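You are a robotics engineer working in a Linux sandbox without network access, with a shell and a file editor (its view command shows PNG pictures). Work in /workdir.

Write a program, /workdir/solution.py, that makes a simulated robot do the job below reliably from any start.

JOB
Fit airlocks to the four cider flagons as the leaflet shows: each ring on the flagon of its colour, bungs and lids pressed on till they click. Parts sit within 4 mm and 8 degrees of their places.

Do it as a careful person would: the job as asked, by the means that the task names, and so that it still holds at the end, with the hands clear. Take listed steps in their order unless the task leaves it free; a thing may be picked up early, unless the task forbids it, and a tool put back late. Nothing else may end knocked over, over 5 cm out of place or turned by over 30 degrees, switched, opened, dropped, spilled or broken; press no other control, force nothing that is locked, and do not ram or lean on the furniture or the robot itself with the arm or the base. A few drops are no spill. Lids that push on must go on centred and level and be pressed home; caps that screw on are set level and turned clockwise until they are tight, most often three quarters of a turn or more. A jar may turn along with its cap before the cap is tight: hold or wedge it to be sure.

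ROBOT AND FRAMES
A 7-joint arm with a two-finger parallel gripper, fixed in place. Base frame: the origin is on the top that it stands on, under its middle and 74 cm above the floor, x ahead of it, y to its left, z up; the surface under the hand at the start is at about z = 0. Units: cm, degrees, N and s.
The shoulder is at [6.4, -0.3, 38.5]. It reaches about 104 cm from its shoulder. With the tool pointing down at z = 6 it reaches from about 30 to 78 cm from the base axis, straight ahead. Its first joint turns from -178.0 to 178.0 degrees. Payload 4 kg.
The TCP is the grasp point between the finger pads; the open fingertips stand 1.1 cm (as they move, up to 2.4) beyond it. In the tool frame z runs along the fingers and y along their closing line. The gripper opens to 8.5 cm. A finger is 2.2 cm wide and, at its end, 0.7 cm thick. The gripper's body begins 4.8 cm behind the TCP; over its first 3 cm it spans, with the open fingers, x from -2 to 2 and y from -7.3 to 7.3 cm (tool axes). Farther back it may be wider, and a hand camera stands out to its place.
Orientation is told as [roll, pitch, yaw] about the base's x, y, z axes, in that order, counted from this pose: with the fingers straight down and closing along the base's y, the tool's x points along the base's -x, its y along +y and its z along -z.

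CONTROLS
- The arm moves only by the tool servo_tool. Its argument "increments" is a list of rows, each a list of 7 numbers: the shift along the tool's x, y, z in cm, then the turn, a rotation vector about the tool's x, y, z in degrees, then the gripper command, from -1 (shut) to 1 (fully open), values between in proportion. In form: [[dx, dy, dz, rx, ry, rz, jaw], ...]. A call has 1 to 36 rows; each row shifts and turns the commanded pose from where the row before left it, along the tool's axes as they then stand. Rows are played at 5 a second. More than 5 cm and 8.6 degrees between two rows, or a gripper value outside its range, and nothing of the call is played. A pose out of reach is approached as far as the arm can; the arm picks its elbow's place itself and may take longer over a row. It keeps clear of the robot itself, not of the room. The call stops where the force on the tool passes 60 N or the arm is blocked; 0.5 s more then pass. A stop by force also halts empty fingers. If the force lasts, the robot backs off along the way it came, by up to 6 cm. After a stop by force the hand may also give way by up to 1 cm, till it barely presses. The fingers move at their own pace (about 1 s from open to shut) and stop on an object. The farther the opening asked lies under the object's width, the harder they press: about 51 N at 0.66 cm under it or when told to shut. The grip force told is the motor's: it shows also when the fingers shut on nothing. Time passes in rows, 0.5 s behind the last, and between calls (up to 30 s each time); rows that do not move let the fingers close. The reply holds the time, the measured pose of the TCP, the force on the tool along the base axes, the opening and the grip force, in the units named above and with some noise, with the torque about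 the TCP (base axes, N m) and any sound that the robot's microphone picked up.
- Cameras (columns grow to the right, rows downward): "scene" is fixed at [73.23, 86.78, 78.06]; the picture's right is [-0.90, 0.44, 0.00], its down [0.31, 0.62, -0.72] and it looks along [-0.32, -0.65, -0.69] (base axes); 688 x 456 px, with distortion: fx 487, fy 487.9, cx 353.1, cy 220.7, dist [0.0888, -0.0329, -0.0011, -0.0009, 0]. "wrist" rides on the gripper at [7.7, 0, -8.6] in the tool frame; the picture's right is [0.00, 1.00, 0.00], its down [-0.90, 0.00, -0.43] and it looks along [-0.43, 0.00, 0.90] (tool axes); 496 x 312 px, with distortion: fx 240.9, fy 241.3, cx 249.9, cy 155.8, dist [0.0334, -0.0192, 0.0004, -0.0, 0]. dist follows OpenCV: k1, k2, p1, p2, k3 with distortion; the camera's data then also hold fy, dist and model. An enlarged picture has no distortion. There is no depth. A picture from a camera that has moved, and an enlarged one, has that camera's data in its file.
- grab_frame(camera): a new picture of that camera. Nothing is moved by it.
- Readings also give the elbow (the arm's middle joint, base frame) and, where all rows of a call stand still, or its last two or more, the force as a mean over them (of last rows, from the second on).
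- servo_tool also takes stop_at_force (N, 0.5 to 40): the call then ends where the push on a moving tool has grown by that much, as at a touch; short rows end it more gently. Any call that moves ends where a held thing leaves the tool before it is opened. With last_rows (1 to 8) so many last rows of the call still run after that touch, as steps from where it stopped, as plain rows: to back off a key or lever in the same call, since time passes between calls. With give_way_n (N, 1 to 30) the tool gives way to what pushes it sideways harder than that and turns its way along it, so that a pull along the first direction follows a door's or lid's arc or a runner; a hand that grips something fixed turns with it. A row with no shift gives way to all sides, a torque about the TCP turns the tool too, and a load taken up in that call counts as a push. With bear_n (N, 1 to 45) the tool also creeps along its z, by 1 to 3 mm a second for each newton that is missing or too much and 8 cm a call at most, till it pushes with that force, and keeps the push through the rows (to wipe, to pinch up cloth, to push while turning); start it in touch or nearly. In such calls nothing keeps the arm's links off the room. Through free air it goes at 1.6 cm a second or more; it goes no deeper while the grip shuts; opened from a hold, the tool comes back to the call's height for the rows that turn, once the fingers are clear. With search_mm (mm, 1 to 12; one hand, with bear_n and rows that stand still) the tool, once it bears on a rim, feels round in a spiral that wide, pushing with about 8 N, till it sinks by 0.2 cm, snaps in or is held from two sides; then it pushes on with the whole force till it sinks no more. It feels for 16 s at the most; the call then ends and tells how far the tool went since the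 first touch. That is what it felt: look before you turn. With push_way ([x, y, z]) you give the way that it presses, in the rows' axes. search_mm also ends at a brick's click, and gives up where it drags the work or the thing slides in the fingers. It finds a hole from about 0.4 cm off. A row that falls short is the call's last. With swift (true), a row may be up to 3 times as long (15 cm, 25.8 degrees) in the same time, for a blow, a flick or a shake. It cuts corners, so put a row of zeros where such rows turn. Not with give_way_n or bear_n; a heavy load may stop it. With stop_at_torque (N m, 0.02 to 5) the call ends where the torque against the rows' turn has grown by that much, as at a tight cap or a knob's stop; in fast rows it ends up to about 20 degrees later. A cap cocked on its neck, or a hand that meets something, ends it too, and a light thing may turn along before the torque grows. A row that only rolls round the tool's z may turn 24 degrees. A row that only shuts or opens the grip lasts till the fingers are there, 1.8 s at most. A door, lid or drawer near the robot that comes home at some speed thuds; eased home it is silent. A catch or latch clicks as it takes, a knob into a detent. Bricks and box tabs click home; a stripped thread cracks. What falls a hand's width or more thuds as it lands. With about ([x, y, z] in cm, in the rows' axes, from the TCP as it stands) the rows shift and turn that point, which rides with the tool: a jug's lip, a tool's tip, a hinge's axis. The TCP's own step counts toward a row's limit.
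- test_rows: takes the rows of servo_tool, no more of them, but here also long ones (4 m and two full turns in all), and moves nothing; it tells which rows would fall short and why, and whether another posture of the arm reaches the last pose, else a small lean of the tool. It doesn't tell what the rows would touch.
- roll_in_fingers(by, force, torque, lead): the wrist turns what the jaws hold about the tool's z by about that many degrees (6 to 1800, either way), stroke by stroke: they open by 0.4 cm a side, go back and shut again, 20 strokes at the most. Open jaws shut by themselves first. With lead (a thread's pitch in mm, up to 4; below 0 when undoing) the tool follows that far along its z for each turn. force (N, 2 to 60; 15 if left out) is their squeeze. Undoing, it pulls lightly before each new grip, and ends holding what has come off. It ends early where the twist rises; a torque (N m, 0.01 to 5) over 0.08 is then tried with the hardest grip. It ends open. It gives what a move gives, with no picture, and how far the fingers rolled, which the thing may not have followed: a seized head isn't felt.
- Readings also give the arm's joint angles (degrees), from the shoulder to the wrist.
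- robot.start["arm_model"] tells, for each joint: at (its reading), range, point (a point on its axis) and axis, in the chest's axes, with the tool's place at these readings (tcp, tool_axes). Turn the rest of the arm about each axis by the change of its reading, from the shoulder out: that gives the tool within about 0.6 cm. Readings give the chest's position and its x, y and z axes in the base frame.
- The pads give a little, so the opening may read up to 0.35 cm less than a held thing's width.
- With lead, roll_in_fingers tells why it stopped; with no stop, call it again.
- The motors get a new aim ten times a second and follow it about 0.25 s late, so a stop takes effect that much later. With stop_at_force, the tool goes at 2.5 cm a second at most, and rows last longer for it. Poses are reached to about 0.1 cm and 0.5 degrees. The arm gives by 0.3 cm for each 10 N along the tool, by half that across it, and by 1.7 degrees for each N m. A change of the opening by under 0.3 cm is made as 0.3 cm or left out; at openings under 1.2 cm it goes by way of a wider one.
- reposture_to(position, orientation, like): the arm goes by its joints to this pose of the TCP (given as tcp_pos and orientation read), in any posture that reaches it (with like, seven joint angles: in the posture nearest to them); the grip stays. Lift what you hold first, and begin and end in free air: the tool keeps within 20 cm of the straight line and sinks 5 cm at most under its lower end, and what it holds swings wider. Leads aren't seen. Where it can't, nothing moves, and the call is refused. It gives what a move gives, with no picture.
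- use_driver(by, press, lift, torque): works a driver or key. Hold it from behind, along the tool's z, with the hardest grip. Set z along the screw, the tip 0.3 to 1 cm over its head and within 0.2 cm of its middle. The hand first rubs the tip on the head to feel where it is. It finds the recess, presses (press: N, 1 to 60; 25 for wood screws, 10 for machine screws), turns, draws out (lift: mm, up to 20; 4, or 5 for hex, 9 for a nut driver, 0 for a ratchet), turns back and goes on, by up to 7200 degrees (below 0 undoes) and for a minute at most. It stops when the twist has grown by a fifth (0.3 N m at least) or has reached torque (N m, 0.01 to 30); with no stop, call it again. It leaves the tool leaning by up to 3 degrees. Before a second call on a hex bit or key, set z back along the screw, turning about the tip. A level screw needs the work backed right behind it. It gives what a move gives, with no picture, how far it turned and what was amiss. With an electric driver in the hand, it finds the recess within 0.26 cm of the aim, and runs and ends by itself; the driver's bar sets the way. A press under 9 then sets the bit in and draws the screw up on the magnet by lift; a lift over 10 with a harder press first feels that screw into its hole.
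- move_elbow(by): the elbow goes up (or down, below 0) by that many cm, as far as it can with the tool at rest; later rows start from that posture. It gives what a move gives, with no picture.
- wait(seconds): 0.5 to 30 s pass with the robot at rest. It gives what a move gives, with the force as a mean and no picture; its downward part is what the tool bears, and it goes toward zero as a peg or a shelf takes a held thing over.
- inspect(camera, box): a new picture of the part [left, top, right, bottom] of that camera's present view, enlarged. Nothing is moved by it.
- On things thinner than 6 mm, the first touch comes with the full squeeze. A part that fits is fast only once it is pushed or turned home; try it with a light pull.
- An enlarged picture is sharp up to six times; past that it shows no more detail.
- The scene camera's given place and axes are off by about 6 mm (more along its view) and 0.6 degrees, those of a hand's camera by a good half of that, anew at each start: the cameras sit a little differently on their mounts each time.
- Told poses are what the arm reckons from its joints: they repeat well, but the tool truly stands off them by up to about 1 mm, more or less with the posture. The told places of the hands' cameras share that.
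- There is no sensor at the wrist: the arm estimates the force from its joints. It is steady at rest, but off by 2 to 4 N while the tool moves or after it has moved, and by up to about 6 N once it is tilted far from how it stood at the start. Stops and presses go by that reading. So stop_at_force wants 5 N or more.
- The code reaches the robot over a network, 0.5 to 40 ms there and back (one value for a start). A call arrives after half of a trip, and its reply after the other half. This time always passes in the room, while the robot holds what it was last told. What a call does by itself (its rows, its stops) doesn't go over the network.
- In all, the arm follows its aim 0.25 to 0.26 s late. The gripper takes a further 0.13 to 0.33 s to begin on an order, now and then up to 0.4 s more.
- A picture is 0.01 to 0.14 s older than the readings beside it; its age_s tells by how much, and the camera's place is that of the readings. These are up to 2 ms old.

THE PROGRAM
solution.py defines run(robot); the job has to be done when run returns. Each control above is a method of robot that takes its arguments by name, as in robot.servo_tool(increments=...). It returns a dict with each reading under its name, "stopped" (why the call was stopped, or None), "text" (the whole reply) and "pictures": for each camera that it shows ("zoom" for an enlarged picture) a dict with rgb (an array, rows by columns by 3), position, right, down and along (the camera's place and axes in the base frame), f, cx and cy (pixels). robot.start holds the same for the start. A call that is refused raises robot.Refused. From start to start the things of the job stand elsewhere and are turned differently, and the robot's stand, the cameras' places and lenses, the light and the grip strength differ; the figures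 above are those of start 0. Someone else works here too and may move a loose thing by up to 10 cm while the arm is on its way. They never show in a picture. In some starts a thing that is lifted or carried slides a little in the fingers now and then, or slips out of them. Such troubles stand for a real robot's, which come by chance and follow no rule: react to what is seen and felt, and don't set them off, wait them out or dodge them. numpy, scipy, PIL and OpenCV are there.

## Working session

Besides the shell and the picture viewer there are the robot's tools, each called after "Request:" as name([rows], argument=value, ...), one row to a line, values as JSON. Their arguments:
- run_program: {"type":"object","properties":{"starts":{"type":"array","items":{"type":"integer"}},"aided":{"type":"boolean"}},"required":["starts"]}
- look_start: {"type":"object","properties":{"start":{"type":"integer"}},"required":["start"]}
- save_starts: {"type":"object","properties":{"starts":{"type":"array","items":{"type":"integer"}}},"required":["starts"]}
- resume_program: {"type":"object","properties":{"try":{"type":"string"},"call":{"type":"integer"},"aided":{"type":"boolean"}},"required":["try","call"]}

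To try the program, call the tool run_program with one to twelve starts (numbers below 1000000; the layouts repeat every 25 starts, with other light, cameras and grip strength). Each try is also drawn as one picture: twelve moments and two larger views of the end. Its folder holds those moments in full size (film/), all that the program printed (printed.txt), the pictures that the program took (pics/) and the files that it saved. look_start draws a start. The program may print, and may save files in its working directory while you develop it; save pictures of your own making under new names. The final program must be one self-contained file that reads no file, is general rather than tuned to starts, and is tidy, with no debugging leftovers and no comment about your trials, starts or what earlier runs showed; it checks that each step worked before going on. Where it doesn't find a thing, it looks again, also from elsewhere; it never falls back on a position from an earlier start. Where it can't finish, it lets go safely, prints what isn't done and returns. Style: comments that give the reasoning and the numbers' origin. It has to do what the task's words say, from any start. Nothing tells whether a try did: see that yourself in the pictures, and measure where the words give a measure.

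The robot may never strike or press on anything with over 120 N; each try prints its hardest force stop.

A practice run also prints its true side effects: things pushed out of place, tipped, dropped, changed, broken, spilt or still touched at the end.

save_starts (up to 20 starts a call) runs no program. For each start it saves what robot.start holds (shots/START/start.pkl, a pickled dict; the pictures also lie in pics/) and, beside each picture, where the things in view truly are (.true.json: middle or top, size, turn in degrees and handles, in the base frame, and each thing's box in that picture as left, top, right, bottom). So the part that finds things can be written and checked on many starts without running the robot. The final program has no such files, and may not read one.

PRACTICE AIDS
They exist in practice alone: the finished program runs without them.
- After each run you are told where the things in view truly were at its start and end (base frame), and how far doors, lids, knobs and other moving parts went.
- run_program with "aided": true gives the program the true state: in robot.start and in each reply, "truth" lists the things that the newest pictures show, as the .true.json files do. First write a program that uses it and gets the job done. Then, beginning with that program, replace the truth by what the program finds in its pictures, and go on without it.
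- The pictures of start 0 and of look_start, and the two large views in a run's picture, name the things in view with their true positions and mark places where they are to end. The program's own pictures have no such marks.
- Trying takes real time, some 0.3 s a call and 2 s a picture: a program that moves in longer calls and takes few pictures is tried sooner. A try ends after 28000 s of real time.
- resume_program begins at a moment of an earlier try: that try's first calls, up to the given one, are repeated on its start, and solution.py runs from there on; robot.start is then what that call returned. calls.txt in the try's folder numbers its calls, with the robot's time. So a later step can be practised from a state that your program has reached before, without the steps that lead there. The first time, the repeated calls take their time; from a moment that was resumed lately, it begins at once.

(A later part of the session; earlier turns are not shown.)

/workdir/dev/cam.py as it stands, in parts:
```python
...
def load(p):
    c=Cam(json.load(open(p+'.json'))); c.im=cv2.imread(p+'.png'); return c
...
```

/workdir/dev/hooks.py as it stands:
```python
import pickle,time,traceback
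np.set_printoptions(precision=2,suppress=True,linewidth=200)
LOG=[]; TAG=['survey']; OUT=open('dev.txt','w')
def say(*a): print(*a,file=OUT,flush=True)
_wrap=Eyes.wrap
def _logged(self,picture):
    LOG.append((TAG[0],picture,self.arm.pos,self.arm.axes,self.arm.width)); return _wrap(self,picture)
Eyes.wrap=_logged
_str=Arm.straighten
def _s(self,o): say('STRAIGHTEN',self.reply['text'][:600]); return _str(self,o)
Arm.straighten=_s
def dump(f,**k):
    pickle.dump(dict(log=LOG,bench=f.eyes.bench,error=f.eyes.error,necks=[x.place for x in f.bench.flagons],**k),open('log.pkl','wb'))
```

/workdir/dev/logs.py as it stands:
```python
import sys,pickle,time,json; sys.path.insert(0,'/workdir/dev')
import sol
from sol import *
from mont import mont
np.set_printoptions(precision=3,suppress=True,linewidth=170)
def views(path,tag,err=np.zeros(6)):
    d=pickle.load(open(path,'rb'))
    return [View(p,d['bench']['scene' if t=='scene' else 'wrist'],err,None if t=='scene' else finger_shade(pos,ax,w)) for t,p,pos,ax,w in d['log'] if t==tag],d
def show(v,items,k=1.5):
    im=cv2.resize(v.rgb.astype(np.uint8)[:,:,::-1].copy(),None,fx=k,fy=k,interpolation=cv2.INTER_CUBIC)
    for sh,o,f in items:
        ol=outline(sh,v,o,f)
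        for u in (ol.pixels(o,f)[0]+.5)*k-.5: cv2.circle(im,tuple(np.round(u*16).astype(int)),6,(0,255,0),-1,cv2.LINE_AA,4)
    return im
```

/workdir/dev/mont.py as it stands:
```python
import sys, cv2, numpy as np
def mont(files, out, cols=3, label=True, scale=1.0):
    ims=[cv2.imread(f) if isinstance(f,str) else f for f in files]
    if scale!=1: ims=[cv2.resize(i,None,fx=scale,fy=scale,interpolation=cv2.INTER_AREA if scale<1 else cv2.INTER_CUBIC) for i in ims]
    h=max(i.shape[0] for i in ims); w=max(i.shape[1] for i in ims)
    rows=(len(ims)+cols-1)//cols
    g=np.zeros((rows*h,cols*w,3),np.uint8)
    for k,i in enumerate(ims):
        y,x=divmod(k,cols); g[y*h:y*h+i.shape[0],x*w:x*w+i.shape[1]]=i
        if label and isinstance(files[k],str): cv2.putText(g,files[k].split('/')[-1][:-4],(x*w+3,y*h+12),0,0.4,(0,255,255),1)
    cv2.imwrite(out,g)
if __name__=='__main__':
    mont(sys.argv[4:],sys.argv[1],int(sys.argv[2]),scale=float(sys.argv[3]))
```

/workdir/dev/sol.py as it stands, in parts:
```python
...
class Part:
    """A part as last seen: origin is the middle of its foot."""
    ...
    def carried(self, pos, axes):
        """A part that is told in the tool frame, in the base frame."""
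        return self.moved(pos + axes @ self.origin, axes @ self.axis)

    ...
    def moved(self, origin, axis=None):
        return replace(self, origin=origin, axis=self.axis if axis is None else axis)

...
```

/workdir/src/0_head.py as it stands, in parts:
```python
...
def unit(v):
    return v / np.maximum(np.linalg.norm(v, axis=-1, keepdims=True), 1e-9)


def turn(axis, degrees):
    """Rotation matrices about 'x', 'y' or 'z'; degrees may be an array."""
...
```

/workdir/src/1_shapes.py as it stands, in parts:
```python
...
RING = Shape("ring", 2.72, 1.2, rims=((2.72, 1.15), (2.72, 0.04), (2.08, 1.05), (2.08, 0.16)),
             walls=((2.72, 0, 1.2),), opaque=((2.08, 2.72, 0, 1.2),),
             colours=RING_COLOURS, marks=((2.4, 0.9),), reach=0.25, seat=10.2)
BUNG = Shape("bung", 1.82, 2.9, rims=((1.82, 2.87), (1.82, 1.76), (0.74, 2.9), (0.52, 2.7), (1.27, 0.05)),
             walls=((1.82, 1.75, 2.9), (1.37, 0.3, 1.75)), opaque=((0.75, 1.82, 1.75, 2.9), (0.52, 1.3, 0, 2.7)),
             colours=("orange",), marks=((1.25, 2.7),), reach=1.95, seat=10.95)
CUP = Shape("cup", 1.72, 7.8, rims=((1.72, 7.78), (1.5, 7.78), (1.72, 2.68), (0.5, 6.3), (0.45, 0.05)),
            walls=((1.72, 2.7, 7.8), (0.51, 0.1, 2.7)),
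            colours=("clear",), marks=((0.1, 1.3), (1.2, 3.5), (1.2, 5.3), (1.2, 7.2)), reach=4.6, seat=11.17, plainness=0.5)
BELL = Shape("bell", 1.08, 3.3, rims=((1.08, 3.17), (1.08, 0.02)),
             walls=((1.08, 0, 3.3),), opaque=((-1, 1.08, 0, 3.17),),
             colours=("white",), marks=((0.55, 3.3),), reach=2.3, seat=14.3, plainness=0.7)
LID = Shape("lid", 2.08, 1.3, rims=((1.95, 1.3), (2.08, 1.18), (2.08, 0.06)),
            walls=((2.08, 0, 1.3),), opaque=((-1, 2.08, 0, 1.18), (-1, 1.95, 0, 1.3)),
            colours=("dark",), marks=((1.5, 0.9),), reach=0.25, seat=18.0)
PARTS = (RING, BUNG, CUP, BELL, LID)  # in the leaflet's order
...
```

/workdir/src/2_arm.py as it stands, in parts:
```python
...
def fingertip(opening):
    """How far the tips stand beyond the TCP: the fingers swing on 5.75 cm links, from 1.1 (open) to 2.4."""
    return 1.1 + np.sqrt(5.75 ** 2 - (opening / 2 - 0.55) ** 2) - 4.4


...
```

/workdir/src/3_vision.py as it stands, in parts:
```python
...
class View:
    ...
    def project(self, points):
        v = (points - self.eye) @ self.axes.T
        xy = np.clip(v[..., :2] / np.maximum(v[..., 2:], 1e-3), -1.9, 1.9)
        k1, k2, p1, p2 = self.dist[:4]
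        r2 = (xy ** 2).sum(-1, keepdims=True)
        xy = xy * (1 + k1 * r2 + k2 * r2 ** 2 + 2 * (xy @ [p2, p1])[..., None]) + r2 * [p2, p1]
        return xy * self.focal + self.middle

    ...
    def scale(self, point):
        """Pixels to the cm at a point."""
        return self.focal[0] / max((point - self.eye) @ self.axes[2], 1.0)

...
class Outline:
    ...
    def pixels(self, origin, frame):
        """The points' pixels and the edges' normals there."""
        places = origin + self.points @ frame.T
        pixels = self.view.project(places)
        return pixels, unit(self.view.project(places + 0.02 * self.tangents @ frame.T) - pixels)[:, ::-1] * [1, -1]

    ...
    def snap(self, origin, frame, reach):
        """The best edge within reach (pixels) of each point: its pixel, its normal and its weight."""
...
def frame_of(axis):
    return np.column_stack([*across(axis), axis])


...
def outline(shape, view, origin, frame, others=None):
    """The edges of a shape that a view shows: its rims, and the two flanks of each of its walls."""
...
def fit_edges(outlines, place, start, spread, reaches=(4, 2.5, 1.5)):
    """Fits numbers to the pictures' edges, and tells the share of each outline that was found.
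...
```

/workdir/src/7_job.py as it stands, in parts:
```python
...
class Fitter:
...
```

```bash
cd /workdir
cut -c1-330 runs/008_start0/dev.txt
```

```text
[-0.23 -0.4   0.4   0.01 -0.1   0.17] [('green', array([34.47,  2.11,  0.  ])), ('yellow', array([41.1 ,  8.73,  0.  ])), ('blue', array([47.73, 15.35,  0.  ])), ('red', array([54.37, 21.98,  0.  ]))]
yellow ring [33.11 14.01 -0.  ] [0. 0. 1.] 1.07
blue ring [17.77 -3.86 -0.  ] [0. 0. 1.] 1.06
red ring [ 36.82 -16.96  -0.  ] [0. 0. 1.] 0.85
lid [ 31.11 -10.45  -0.  ] [0. 0. 1.] 1.04
bung [56.75  4.98  0.  ] [0. 0. 1.] 1.01
lid [ 29.13 -22.16  -0.  ] [0. 0. 1.] 0.92
bung [49.09 32.94  0.  ] [0. 0. 1.] 0.98
lid [53.84 -3.1  -0.  ] [0. 0. 1.] 1.0
bell [45.37 -3.2  -0.  ] [0. 0. 1.] 1.03
lid [ 45.75 -14.35  -0.  ] [0. 0. 1.] 0.96
cup [62.73 14.62  0.  ] [0. 0. 1.] 1.29
bung [35.6  26.24  0.  ] [0. 0. 1.] 1.01
green ring [ 14.65 -18.51  -0.  ] [0. 0. 1.] 0.98
bell [27.97 -5.23 -0.  ] [0. 0. 1.] 0.87
bell [38.98 32.74 -0.  ] [0. 0. 1.] 1.04
bell [20.59 25.51  0.  ] [0. 0. 1.] 0.73
bung [54.54 46.51  0.  ] [0. 0. 1.] 0.99
cup [57.09 52.   -0.  ] [0. 0. 1.] 1.35
cup [72.76 39.17  1.72] [0.5  0.87 0.  ] 0.7
cup [63.69  1.87 -0.  ] [0. 0. 1.] 0.73
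== yellow ring [33.11 14.01 -0.  ] 4.124838724835762 [0.35 0.   2.48] [-0.26  0.   -0.97] Reach(cost=np.float64(2.7248387248357613), pos=array([32.96, 14.27,  2.49]), axes=array([[-0.48,  0.87,  0.13],
       [ 0.84,  0.5 , -0.22],
       [-0.26,  0.  , -0.97]]), back=array([0.  , 0.  , 9.85]), opening=7.44)
hover [32.82 14.22 12.24] F [ 1.2 -1.8 -0.1] w 7.45 ff 0.0 None | []
zoom [ 0.08 -0.1 ] 1.0107918 [0.9203540086746216]
near [33.02 14.17  5.43] F [ 1.3 -2.5  0. ] w 7.45 ff 0.0 None | []
down [33.08 14.19  2.55] F [ 1.6 -2.4 -0.5] w 7.45 ff 0.1 None | []
[33.03 14.17  2.49]
grip 0.0 [33.08 14.18  2.54] F [ 1.6 -2.4 -0.5] w 5.43 ff 0.1 None | []
grip 0.3 [33.08 14.17  2.54] F [ 1.5 -2.3 -0.4] w 5.24 ff 5.0 None | []
grip 0.5 [33.08 14.18  2.55] F [ 1.5 -2.3  0. ] w 5.24 ff 17.6 None | []
lifted [32.97 14.14 12.41] F [ 1.4 -0.7 -1.6] w 5.24 ff 18.3 None | []
Reach(cost=np.float64(1.9683783096713883), pos=array([41.  ,  9.  , 12.95]), axes=array([[-0.48,  0.87,  0.13],
       [ 0.84,  0.5 , -0.23],
       [-0.26, -0.  , -0.97]]), back=array([0., 0., 6.]), opening=7.44)
look [43.41  4.77 19.56] F [ 1.6 -1.1 -0.3] w 5.24 ff 18.1 None | []
above [41.    8.95 15.84] F [ 1.3 -1.2 -0.3] w 5.24 ff 18.4 None | []
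entry tcp z 15.249999999999998
  foot 13.05 [41.05  9.03 15.6 ] F [ 1.1 -0.3 -0.4] w 5.24 ff 17.8 None | []
  foot 12.80 [41.02  8.93 15.34] F [ 1.5 -1.3 -0.7] w 5.24 ff 18.0 None | []
  foot 12.55 [41.03  9.09 15.11] F [ 1.  -1.8 -0.8] w 5.24 ff 18.1 None | []
  foot 12.30 [40.99  8.94 14.85] F [ 1.1 -2.7 -1.3] w 5.24 ff 17.8 None | []
  foot 12.05 [40.92  9.01 14.59] F [ 0.3 -1.9 -1.1] w 5.24 ff 17.5 None | []
  foot 11.80 [41.01  8.97 14.38] F [ 0.9 -2.  -0.9] w 5.24 ff 17.8 None | []
  foot 11.55 [41.05  9.03 14.08] F [ 0.  -1.5 -1.2] w 5.24 ff 18.2 None | []
  foot 11.30 [41.02  8.92 13.89] F [ 1.2 -1.4 -1. ] w 5.24 ff 17.5 None | []
  foot 11.05 [40.98  9.1  13.56] F [ 1.6 -1.7  0.3] w 5.24 ff 17.7 None | []
  foot 10.80 [40.9   8.98 13.34] F [ 1.7 -0.8 -0.5] w 5.24 ff 17.6 None | []
  foot 10.55 [41.04  9.04 13.13] F [ 1.1 -1.2 -0.8] w 5.24 ff 17.7 None | []
  foot 10.30 [41.06  8.97 12.93] F [ 2.3 -0.2  1.9] w 5.24 ff 16.9 None | []
  foot 10.05 [41.07  8.98 12.92] F [ 2.6 -2.1  9.8] w 5.24 ff 17.3 None | []
  foot 9.80 [41.05  9.01 12.63] F [ 2.3 -1.9 14.1] w 5.21 ff 18.5 None | []
t: 150.2
tcp_pos: [41.05, 9.01, 12.63]
orientation: [0.0, -14.8, -60.2]
ft_force: [2.3, -1.9, 14.1]
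mean force: [2.15, -1.74, 14.55]
wrist_torque: [-0.13, 0.17, 0.17]
grip_width: 5.21
finger_force: 18.5
joint angles: [45.0, 38.1, 25.1, 125.7, -1.5, 17.7, 96.2]
elbow: [24.9, 18.09, 71.4]
joints allow a turn about the tool's z of: [340.0, -150.0]
chest position: [-0.02, -0.01, 38.48]
chest axes: [[1.0, 0.0, 0.0002], [0.0, 1.0, 0.0001], [-0.0002, -0.0001, 1.0]]
open [41.    8.99 12.65] F [ 1.  -1.1 -2.2] w 6.67 ff 0.1 None | []
== bung [35.6  26.24  0.  ] 0.5863589567362124 [0.   0.   4.26] [ 0.  0. -1.] Reach(cost=np.float64(0.5863589567362124), pos=array([35.6 , 26.24,  4.26]), axes=array([[ 0.,  1.,  0.],
       [ 1., -0.,  0.],
       [ 0.,  0., -1.]]), back=array([0.  , 0.  , 9.55]), opening=5.640000000000001)
hover [35.57 26.28 13.79] F [ 1.9 -1.8 -0.9] w 5.67 ff 0.0 None | []
zoom [ 0.06 -0.25] 0.95526564 [0.8533121943473816]
near [35.64 26.    7.28] F [ 1.2 -1.6 -1. ] w 5.67 ff 0.1 None | []
down [35.63 26.02  4.22] F [ 1.3 -0.9 -0.1] w 5.67 ff 0.0 None | []
[35.67 26.    4.26]
grip 0.0 [35.63 26.02  4.22] F [ 1.3 -0.9 -0.1] w 3.67 ff 0.0 None | []
grip 0.3 [35.64 26.02  4.26] F [ 1.1 -0.7 -0.1] w 4.16 ff 1.4 stopped in row 4: the held thing left the tool; the commanded pose is now the measured one | []
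grip 0.5 [35.64 26.02  4.28] F [ 1.  -0.8  0.8] w 3.35 ff 14.2 None | []
lifted [35.6  25.99 13.81] F [ 1.2 -0.8 -1.1] w 3.35 ff 14.9 None | []
Reach(cost=np.float64(0.08177613970908898), pos=array([41.09,  8.76, 15.23]), axes=array([[ 0.5 ,  0.87,  0.  ],
       [ 0.87, -0.5 ,  0.  ],
       [ 0.  ,  0.  , -1.  ]]), back=array([0., 0., 6.]), opening=5.640000000000001)
look [38.58  4.44 19.99] F [ 0.5 -1.4  0.3] w 3.35 ff 14.8 None | []
above [41.05  8.71 17.62] F [ 1.3 -1.   0.1] w 3.56 ff 23.0 None | []
entry tcp z 16.979999999999997
  foot 13.05 [41.21  8.77 17.28] F [ 0. -1.  0.] w 3.59 ff 24.9 None | []
  foot 12.80 [41.06  8.73 17.04] F [ 0.1 -1.8 -1.1] w 3.59 ff 25.2 None | []
  foot 12.55 [41.06  8.82 16.84] F [-0.4 -1.8 -1. ] w 3.59 ff 24.8 None | []
  foot 12.30 [41.13  8.7  16.66] F [-1.1 -1.  -1.5] w 3.59 ff 25.3 None | []
  foot 12.05 [41.11  8.74 16.36] F [ 1.8 -1.7  0.3] w 3.59 ff 25.2 None | []
  foot 11.80 [41.11  8.69 16.1 ] F [ 1.5 -2.7  1.5] w 3.59 ff 24.6 None | []
  foot 11.55 [41.14  8.73 15.87] F [ 1.7 -5.1  2.4] w 3.59 ff 24.7 None | []
  foot 11.30 [41.16  8.72 15.57] F [ 1.9 -4.9  2.7] w 3.59 ff 24.9 None | []
  foot 11.05 [41.16  8.73 15.29] F [ 3.7 -6.1  1.6] w 3.59 ff 24.8 None | []
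  foot 10.80 [41.16  8.73 15.29] F [ 3.6 -7.1  7. ] w 3.59 ff 25.3 None | []
  foot 10.55 [41.17  8.75 15.25] F [ 2.5 -8.5 16.6] w 3.59 ff 25.2 None | []
  foot 10.30 [41.19  8.78 14.88] F [ 3.8 -6.5 23.1] w 3.56 ff 24.6 None | []
  foot 10.05 [41.19  8.78 14.88] F [ 1.7 -7.4 37.5] w 3.56 ff 24.5 None | []
  foot 9.80 [41.19  8.78 14.87] F [ 0.  -7.5 54.5] w 3.56 ff 25.4 None | []
t: 195.5
tcp_pos: [41.19, 8.78, 14.87]
orientation: [0.4, 0.6, -120.0]
ft_force: [0.0, -7.5, 54.5]
mean force: [-0.11, -7.48, 54.56]
wrist_torque: [-0.22, -0.23, 0.34]
grip_width: 3.56
finger_force: 25.4
joint angles: [33.2, 33.8, 26.8, 123.1, -31.4, 29.1, 77.4]
elbow: [26.11, 12.51, 73.3]
joints allow a turn about the tool's z of: [290.0, -200.0]
chest position: [-0.04, -0.02, 38.48]
chest axes: [[1.0, 0.0, 0.0008], [0.0, 1.0, 0.0002], [-0.0008, -0.0002, 1.0]]
open [41.18  8.75 14.89] F [ 0.6 -1.1 -0.5] w 4.89 ff 0.0 None | []
== cup [63.69  1.87 -0.  ] 0.281871743257828 [0.   0.   6.93] [ 0.  0. -1.] Reach(cost=np.float64(0.281871743257828), pos=array([63.69,  1.87,  6.93]), axes=array([[ 0.71,  0.71,  0.  ],
       [ 0.71, -0.71,  0.  ],
       [ 0.  ,  0.  , -1.  ]]), back=array([0.  , 0.  , 9.75]), opening=5.4399999999999995)
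hover [63.64  1.85 16.61] F [ 0.9 -0.8 -0.4] w 5.48 ff 0.0 None | []
zoom [ 0.05 -0.13] 0.2683488 [0.3306403160095215]
near [63.68  1.68  9.92] F [ 0.9 -2.2  0.4] w 5.48 ff 0.0 None | []
down [63.72  1.76  6.95] F [ 1.4 -1.4 -0.1] w 5.48 ff 0.1 None | []
[63.74  1.74  6.93]
grip 0.0 [63.72  1.75  6.94] F [ 1.5 -2.   0.1] w 3.48 ff 0.2 None | []
grip 0.3 [63.72  1.76  6.95] F [ 1.4 -1.9  0.3] w 3.4 ff 17.6 None | []
grip 0.5 [63.72  1.75  6.95] F [ 1.5 -1.9  0.3] w 3.4 ff 24.2 None | []
lifted [63.76  1.74 16.69] F [ 0.6 -1.5 -0.8] w 3.35 ff 24.1 None | []
Reach(cost=np.float64(0.21066951973613546), pos=array([41.09,  8.73, 18.5 ]), axes=array([[ 0.5 ,  0.87,  0.  ],
       [ 0.87, -0.5 ,  0.01],
       [ 0.01, -0.  , -1.  ]]), back=array([0., 0., 6.]), opening=5.4399999999999995)
look [38.69  4.5  23.82] F [ 2.  -1.8  0.4] w 3.35 ff 22.9 None | []
above [41.1   8.71 21.39] F [ 2.3 -1.4 -1.1] w 3.35 ff 22.9 None | []
entry tcp z 20.800000000000004
  foot 14.20 [41.11  8.69 21.18] F [ 1.1 -1.3 -1.1] w 3.35 ff 22.8 None | []
  foot 13.95 [41.08  8.81 20.94] F [ 0.8 -1.9 -1. ] w 3.35 ff 22.6 None | []
  foot 13.70 [41.13  8.64 20.77] F [ 0.7 -2.1  2.9] w 3.35 ff 22.8 None | []
  foot 13.45 [41.09  8.66 20.23] F [ 1.6 -3.8  0.8] w 3.35 ff 22.4 None | []
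  foot 13.20 [41.09  8.7  20.22] F [ 1.6 -4.   1.5] w 3.35 ff 22.3 None | []
  foot 12.95 [41.12  8.7  19.9 ] F [ 2.1 -5.3  2.2] w 3.35 ff 22.8 None | []
  foot 12.70 [41.13  8.78 19.67] F [ 2.9 -5.7  3.1] w 3.35 ff 22.8 None | []
  foot 12.45 [41.14  8.74 19.43] F [ 3.4 -4.6  2.7] w 3.35 ff 22.7 None | []
  foot 12.20 [41.11  8.71 19.15] F [ 3.3 -4.1  2.7] w 3.35 ff 23.0 None | []
  foot 11.95 [41.09  8.72 19.  ] F [ 4.9 -4.7  2.9] w 3.35 ff 22.6 None | []
  foot 11.70 [41.11  8.76 18.57] F [ 4.6 -4.8  2.4] w 3.32 ff 22.9 None | []
  foot 11.45 [41.13  8.72 18.55] F [ 3.7 -5.2  5.9] w 3.32 ff 22.9 None | []
  foot 11.20 [41.14  8.69 18.52] F [ 2.9 -4.7 13. ] w 3.32 ff 22.5 None | []
t: 241.4
tcp_pos: [41.14, 8.69, 18.52]
orientation: [-0.2, 0.7, -120.1]
ft_force: [2.9, -4.7, 13.0]
mean force: [2.89, -4.74, 13.05]
wrist_torque: [0.19, 0.09, 0.19]
grip_width: 3.32
finger_force: 22.5
joint angles: [34.5, 28.7, 28.8, 121.3, -24.7, 35.4, 71.6]
elbow: [23.3, 11.09, 75.19]
joints allow a turn about the tool's z of: [290.0, -200.0]
chest position: [-0.02, -0.01, 38.48]
chest axes: [[1.0, 0.0, 0.0002], [0.0, 1.0, 0.0001], [-0.0002, -0.0001, 1.0]]
open [41.15  8.68 18.53] F [ 1.9 -1.5 -0.4] w 4.64 ff 0.1 None | []
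== bell [38.98 32.74 -0.  ] 0.19819106130864197 [0.   0.   4.73] [ 0.  0. -1.] Reach(cost=np.float64(0.19819106130864197), pos=array([38.98, 32.74,  4.73]), axes=array([[ 0.,  1.,  0.],
       [ 1., -0.,  0.],
       [ 0.,  0., -1.]]), back=array([0.  , 0.  , 9.85]), opening=4.16)
hover [38.92 32.73 14.57] F [ 0.  -2.7 -1.1] w 4.16 ff 0.1 None | []
zoom [ 0.12 -0.23] 0.22419482 [0.699086606502533]
near [39.06 32.5   7.71] F [ 0.3 -1.7  0.9] w 4.16 ff 0.1 None | []
down [39.13 32.57  4.71] F [ 0.6 -2.2 -0.3] w 4.16 ff 0.0 None | []
[39.1  32.51  4.73]
grip 0.0 [39.13 32.57  4.71] F [ 0.6 -2.3 -0.2] w 2.16 ff 0.1 None | []
grip 0.3 [39.14 32.57  4.71] F [ 0.5 -2.2  0. ] w 2.08 ff 17.2 None | []
grip 0.5 [39.14 32.57  4.71] F [ 0.5 -2.3 -0.1] w 2.08 ff 28.4 None | []
lifted [39.15 32.51 14.6 ] F [ 2.  -1.8  0.3] w 2.08 ff 29.2 None | []
Reach(cost=np.float64(0.1299598423012485), pos=array([41.17,  8.76, 21.41]), axes=array([[ 0.5 ,  0.87,  0.  ],
       [ 0.87, -0.5 ,  0.  ],
       [ 0.  ,  0.  , -1.  ]]), back=array([0., 0., 6.]), opening=4.16)
look [38.74  4.39 26.69] F [ 0.5 -1.4 -0.5] w 2.08 ff 29.7 None | []
above [41.09  8.72 24.3 ] F [-0.6 -2.3  0.1] w 2.08 ff 29.5 None | []
entry tcp z 23.709999999999997
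  foot 19.35 [41.23  8.79 24.04] F [-0.6 -2.1  0.1] w 2.08 ff 29.7 None | []
  foot 19.10 [41.19  8.7  23.85] F [-0.5 -1.4  0.5] w 2.08 ff 29.1 None | []
  foot 18.85 [41.15  8.86 23.55] F [ 0.2 -1.8 -0.3] w 2.08 ff 29.3 None | []
  foot 18.60 [41.17  8.71 23.32] F [ 0.1 -1.3 -0.9] w 2.08 ff 29.7 None | []
  foot 18.35 [41.19  8.8  23.06] F [ 0.4 -1.5 -0.2] w 2.08 ff 29.2 None | []
  foot 18.10 [41.15  8.71 22.85] F [ 0.8 -1.  -0.5] w 2.08 ff 29.3 None | []
  foot 17.85 [41.13  8.81 22.56] F [ 0.5 -0.7 -0.1] w 2.08 ff 29.0 None | []
  foot 17.60 [41.21  8.76 22.26] F [ 1.  -1.1 -0.5] w 2.08 ff 29.0 None | []
  foot 17.35 [41.16  8.76 22.09] F [ 1.4 -0.8 -1. ] w 2.08 ff 29.6 None | []
  foot 17.10 [41.17  8.75 21.75] F [ 0.9 -1.3 -1.2] w 2.08 ff 29.1 None | []
  foot 16.85 [41.16  8.78 21.65] F [ 0.9 -1.1 -0.8] w 2.08 ff 29.0 None | []
  foot 16.60 [41.28  8.74 21.52] F [ 0.  -2.3  6.9] w 2.08 ff 28.6 None | []
t: 283.2
tcp_pos: [41.28, 8.74, 21.52]
orientation: [-0.3, 0.2, -120.1]
ft_force: [0.0, -2.3, 6.9]
mean force: [0.14, -1.97, 6.08]
wrist_torque: [0.23, 0.26, 0.0]
grip_width: 2.08
finger_force: 28.6
joint angles: [37.1, 25.4, 31.6, 118.8, -20.5, 41.1, 67.6]
elbow: [21.02, 10.6, 76.38]
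joints allow a turn about the tool's z of: [290.0, -200.0]
chest position: [-0.01, -0.01, 38.48]
chest axes: [[1.0, 0.0, 0.0001], [0.0, 1.0, 0.0], [-0.0001, 0.0, 1.0]]
open [41.29  8.71 21.54] F [ 1.2 -2.5 -0.7] w 3.4 ff 0.0 None | []
== lid [ 45.75 -14.35  -0.  ] 0.5758129616015246 [0.   0.   2.49] [ 0.  0. -1.] Reach(cost=np.float64(0.5758129616015246), pos=array([ 45.75, -14.35,   2.49]), axes=array([[ 0.87,  0.5 ,  0.  ],
       [ 0.5 , -0.87,  0.  ],
       [ 0.  ,  0.  , -1.  ]]), back=array([0.  , 0.  , 9.85]), opening=6.16)
hover [ 45.61 -14.32  12.37] F [ 1.6 -2.  -0.2] w 6.21 ff 0.1 None | []
zoom [-0.11 -0.08] 0.75523823 [0.5278689861297607]
near [ 45.65 -14.43   5.47] F [ 1.5 -1.7 -0.3] w 6.21 ff 0.1 None | []
down [ 45.67 -14.45   2.45] F [ 0.7 -1.9 -0.3] w 6.21 ff 0.0 None | []
[ 45.64 -14.42   2.49]
grip 0.0 [ 45.67 -14.45   2.45] F [ 0.4 -1.8 -0.7] w 4.21 ff 0.1 None | []
grip 0.3 [ 45.67 -14.44   2.46] F [ 0.4 -1.8 -0.4] w 4.08 ff 17.3 None | []
grip 0.5 [ 45.67 -14.44   2.46] F [ 0.4 -1.9 -0.5] w 4.08 ff 23.8 None | []
lifted [ 45.67 -14.42  12.34] F [ 0.6 -2.  -0.3] w 4.08 ff 24.8 None | []
Reach(cost=np.float64(0.1358402925489478), pos=array([41.14,  8.73, 20.46]), axes=array([[ 0.5 ,  0.87, -0.  ],
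       [ 0.87, -0.5 ,  0.  ],
       [ 0.  , -0.  , -1.  ]]), back=array([0., 0., 6.]), opening=6.16)
look [38.54  4.39 24.38] F [ 0.5 -0.4 -1. ] w 4.08 ff 24.3 None | []
above [41.1   8.65 22.09] F [ 0.5 -1.2 -0.7] w 4.08 ff 24.4 None | []
entry tcp z 21.46
  foot 19.35 [41.14  8.76 21.84] F [ 0.9 -1.7 -1. ] w 4.08 ff 24.4 None | []
  foot 19.10 [41.13  8.73 21.53] F [ 0.6 -2.4 -0.8] w 4.08 ff 24.1 None | []
  foot 18.85 [41.19  8.75 21.34] F [ 0.4 -2.2  0.6] w 4.08 ff 24.3 None | []
  foot 18.60 [41.2   8.7  21.15] F [-0.6 -2.4  4. ] w 4.08 ff 24.0 None | []
  foot 18.35 [41.23  8.69 20.93] F [-0.4 -2.3  6. ] w 4.08 ff 24.7 None | []
  foot 18.10 [41.17  8.68 20.87] F [-0.5 -2.7 13.2] w 4.08 ff 25.4 None | []
  foot 17.85 [41.17  8.74 20.47] F [ 0.1 -3.8 16.4] w 4.08 ff 25.4 None | []
  foot 17.60 [41.14  8.77 20.1 ] F [-0.2 -2.6 16.2] w 4.05 ff 23.9 None | []
  foot 17.35 [41.14  8.77 19.72] F [ 0.  -1.5 15.9] w 4.05 ff 22.9 None | []
  foot 17.10 [41.13  8.73 19.56] F [ 0.  -1.8 15.5] w 4.05 ff 22.9 None | []
  foot 16.85 [41.12  8.7  19.3 ] F [ 0.2 -0.4 15.7] w 4.0 ff 22.8 None | []
  foot 16.60 [41.14  8.76 19.03] F [ 0.9 -0.7 14.1] w 4.0 ff 22.0 None | []
t: 328.1
tcp_pos: [41.14, 8.76, 19.03]
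orientation: [0.0, 0.1, -120.2]
ft_force: [0.9, -0.7, 14.1]
mean force: [0.55, -0.57, 14.63]
wrist_torque: [-0.01, 0.18, 0.08]
grip_width: 4.0
finger_force: 22.0
joint angles: [32.4, 27.7, 25.1, 120.5, -19.8, 35.7, 66.2]
elbow: [22.98, 10.1, 75.62]
joints allow a turn about the tool's z of: [290.0, -200.0]
chest position: [-0.02, -0.01, 38.48]
chest axes: [[1.0, 0.0, 0.0002], [0.0, 1.0, 0.0], [-0.0002, 0.0, 1.0]]
open [41.15  8.75 19.06] F [ 0.7 -0.2 -0.5] w 5.4 ff 0.1 None | []
```

```bash
cd /workdir && cat > /tmp/a.py <<'E'
import sys; sys.path.insert(0,'/workdir/dev')
from logs import *
ims=[]
for t in ('ring','bung','cup','bell','lid'):
    vs,d=views('runs/008_start0/log.pkl',t)
    ims+=[v.rgb.astype(np.uint8)[:,:,::-1] for v in vs]
mont(ims,'/tmp/m.png',5,scale=0.72)
E
python3 /tmp/a.py
```

```text
(no output)
```

View /tmp/m.png

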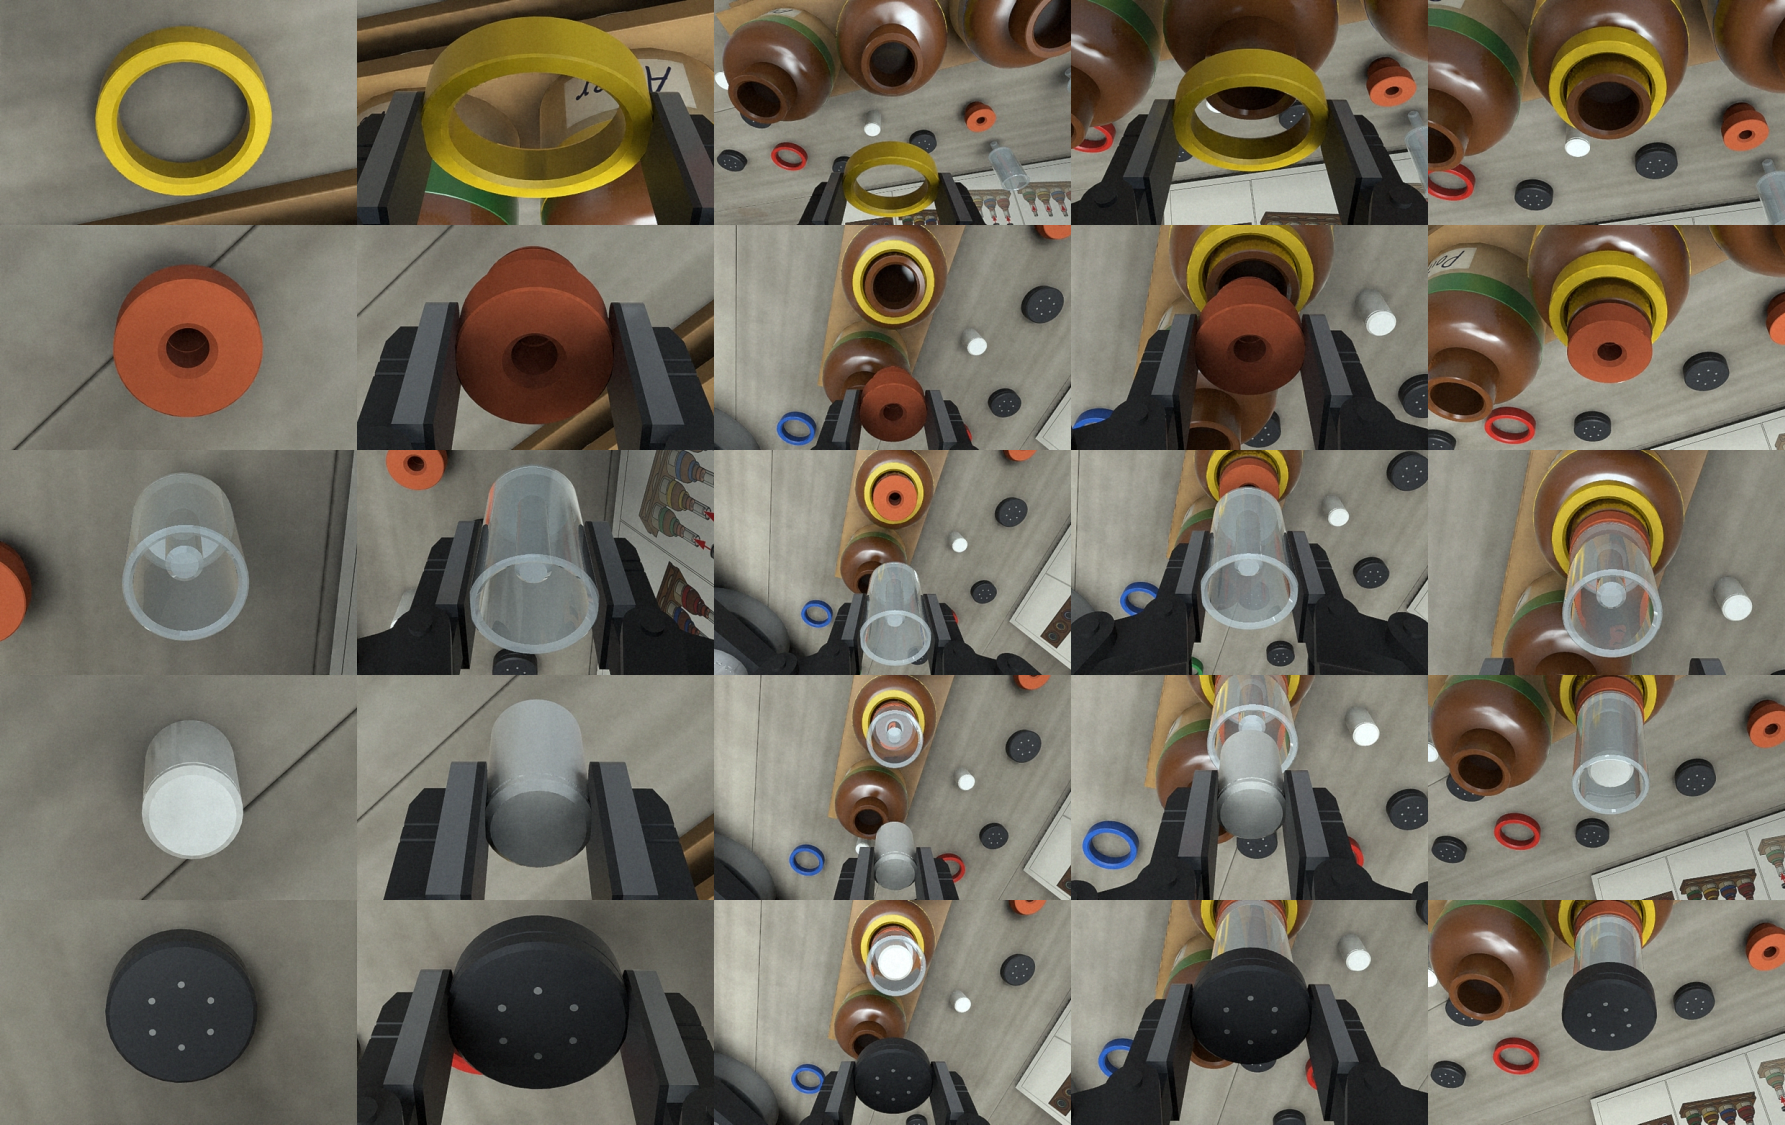

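```bash
cd /workdir
cat > /tmp/a.py <<'E'
import sys; sys.path.insert(0,'/workdir/dev')
from logs import *
d=pickle.load(open('runs/008_start0/log.pkl','rb')); err=d['error']
P={RING:[33.19,13.91,0],BUNG:[35.66,26,0],CUP:[63.74,1.74,0],BELL:[39.1,32.5,0],LID:[45.64,-14.42,0]}
G={RING:([.35,0,2.48],[-.26,0,-.97]),BUNG:([0,0,4.26],[0,0,-1]),CUP:([0,0,6.93],[0,0,-1]),BELL:([0,0,4.73],[0,0,-1]),LID:([0,0,2.49],[0,0,-1])}
ims=[[],[]]
def per_rim(sh,v,o,f):
    out=[]
    for i,r in enumerate(sh.rims):
        s=replace(sh,rims=(r,),walls=()); ol=outline(s,v,o,f)
        if len(ol.points)<4: out.append('-'); continue
        px,n,w=ol.snap(o,f,5); p0,_=ol.pixels(o,f); c=v.project(o+f[:,2]*r[1]); sg=np.sign(((p0-c)*n).sum(1))
        m=((px-p0)*n).sum(1)*sg/v.scale(o+f[:,2]*r[1])
        out.append(f"{r}: n{len(m)} w{w.mean():.2f} dr{np.median(m[w>.3]) if (w>.3).any() else 9:.3f}")
    return out
for sh in PARTS:
    L=[l for l in d['log'] if l[0]==sh.name]; vs,_=views('runs/008_start0/log.pkl',sh.name,err)
    o=np.array(P[sh],float); I=np.eye(3)
    x,s=fit_edges([outline(sh,vs[0],o,I)],lambda x:[(x,I)],o,[.3,.3,.3],(6,4,2.5,1.5)); print(sh.name,'bench',x,s,per_rim(sh,vs[0],x,I))
    ims[0].append(show(vs[0],[(sh,x,I)],1.2))
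    for k in (1,2,3):
        _,_,pos,ax,w=L[k]; h=Part(sh,'',np.array(G[sh][0],float),unit(np.array(G[sh][1],float)))
        def place(x):
            R=turn('y',x[3])@turn('x',x[4]); c=h.origin+h.axis*(sh.reach+.4)
            p=h.moved(c+x[:3]+R@(h.origin-c),R@h.axis).carried(pos,ax); return [(p.origin,ax@R@frame_of(h.axis))]
        x,s=fit_edges([outline(sh,vs[k],*place(np.zeros(5))[0])],place,np.zeros(5),[.3,.2,.3,4,1],(10,6,4,2.5,1.5) if k==1 else (5,3,2,1.5)); print('   held',k,x,s,per_rim(sh,vs[k],*place(x)[0]) if k==1 else '')
        if k==1: ims[1].append(show(vs[k],[(sh,*place(x)[0])],1.2))
mont([ims[0][0],ims[0][1],ims[0][2],ims[1][0],ims[1][1],ims[1][2],ims[0][3],ims[0][4],ims[1][3],ims[1][4]],'/tmp/m.png',3)
E
python3 /tmp/a.py
```

```text
ring bench [33.205 13.876 -0.065] [0.9557521939277649] ['(2.72, 1.15): n89 w1.00 dr0.006', '(2.72, 0.04): n40 w1.00 dr0.000', '(2.08, 1.05): n48 w1.00 dr-0.006', '(2.08, 0.16): n39 w1.00 dr-0.006']
   held 1 [-0.    -0.102  0.074  0.098 -0.035] [0.7949482798576355] ['(2.72, 1.15): n72 w1.00 dr0.008', '(2.72, 0.04): n38 w1.00 dr0.000', '(2.08, 1.05): n43 w1.00 dr0.000', '(2.08, 0.16): n35 w1.00 dr-0.009']
   held 2 [-0.036 -0.095  0.076  0.044  0.049] [0.9138380289077759] 
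   held 3 [-0.024 -0.059  0.052  0.006 -0.161] [0.846894383430481] 
bung bench [35.67  25.954 -0.115] [0.9570285677909851] ['(1.82, 2.87): n67 w1.00 dr0.000', '(1.82, 1.76): n32 w1.00 dr0.000', '(0.74, 2.9): n41 w0.99 dr-0.004', '(0.52, 2.7): n36 w1.00 dr0.009', '(1.27, 0.05): n7 w1.00 dr0.020']
   held 1 [-0.206 -0.091  0.22  -0.375  0.222] [0.5196813941001892] ['(1.82, 2.87): n48 w1.00 dr0.000', '(1.82, 1.76): n25 w0.94 dr0.011', '(0.74, 2.9): n41 w0.88 dr-0.014', '(0.52, 2.7): n36 w1.00 dr0.004', '(1.27, 0.05): n21 w1.00 dr0.000']
   held 2 [-0.325 -0.053  0.288 -1.016 -0.095] [0.6388914585113525] 
   held 3 [-0.138 -0.102  0.099 -0.552  0.34 ] [0.700078547000885] 
cup bench [63.711  1.71  -0.184] [0.4891389310359955] ['(1.72, 7.78): n65 w1.00 dr0.005', '(1.5, 7.78): n60 w1.00 dr-0.059', '(1.72, 2.68): n65 w0.90 dr0.012', '(0.5, 6.3): n36 w0.98 dr0.055', '(0.45, 0.05): n34 w0.29 dr0.020']
   held 1 [-0.107 -0.028  0.258  1.243  0.995] [0.3632456064224243] ['(1.72, 7.78): n25 w0.97 dr0.005', '(1.5, 7.78): n34 w0.71 dr0.005', '(1.72, 2.68): n65 w0.77 dr0.014', '(0.5, 6.3): n36 w0.83 dr-0.043', '(0.45, 0.05): n34 w0.36 dr-0.047']
   held 2 [ 0.016 -0.071  0.232  0.752  1.401] [0.49027368426322937] 
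   held 3 [ 0.049 -0.038  0.195  0.838  1.24 ] [0.3980063498020172] 
bell bench [39.105 32.429 -0.243] [0.9811320900917053] ['(1.08, 3.17): n49 w1.00 dr0.000', '(1.08, 0.02): n25 w1.00 dr0.004']
   held 1 [-0.187 -0.079  0.09   0.022  0.054] [0.9237874746322632] ['(1.08, 3.17): n38 w0.93 dr0.000', '(1.08, 0.02): n25 w1.00 dr0.000']
   held 2 [-0.191 -0.108  0.068  0.474  0.18 ] [0.9440740346908569] 
   held 3 [ 0.04  -0.089 -0.174 -3.318 -0.117] [0.718358039855957] 
lid bench [ 45.573 -14.463  -0.289] [0.9346910715103149] ['(1.95, 1.3): n70 w1.00 dr0.005', '(2.08, 1.18): n73 w0.94 dr-0.005', '(2.08, 0.06): n34 w1.00 dr0.005']
   held 1 [-0.092 -0.075  0.048  0.065  0.068] [0.8185471296310425] ['(1.95, 1.3): n66 w0.90 dr0.004', '(2.08, 1.18): n61 w0.94 dr-0.004', '(2.08, 0.06): n30 w1.00 dr0.009']
   held 2 [-0.071 -0.095  0.084  0.2    0.074] [0.8669956922531128] 
   held 3 [-0.029 -0.096  0.046  0.04   0.015] [0.8521700501441956] 
```

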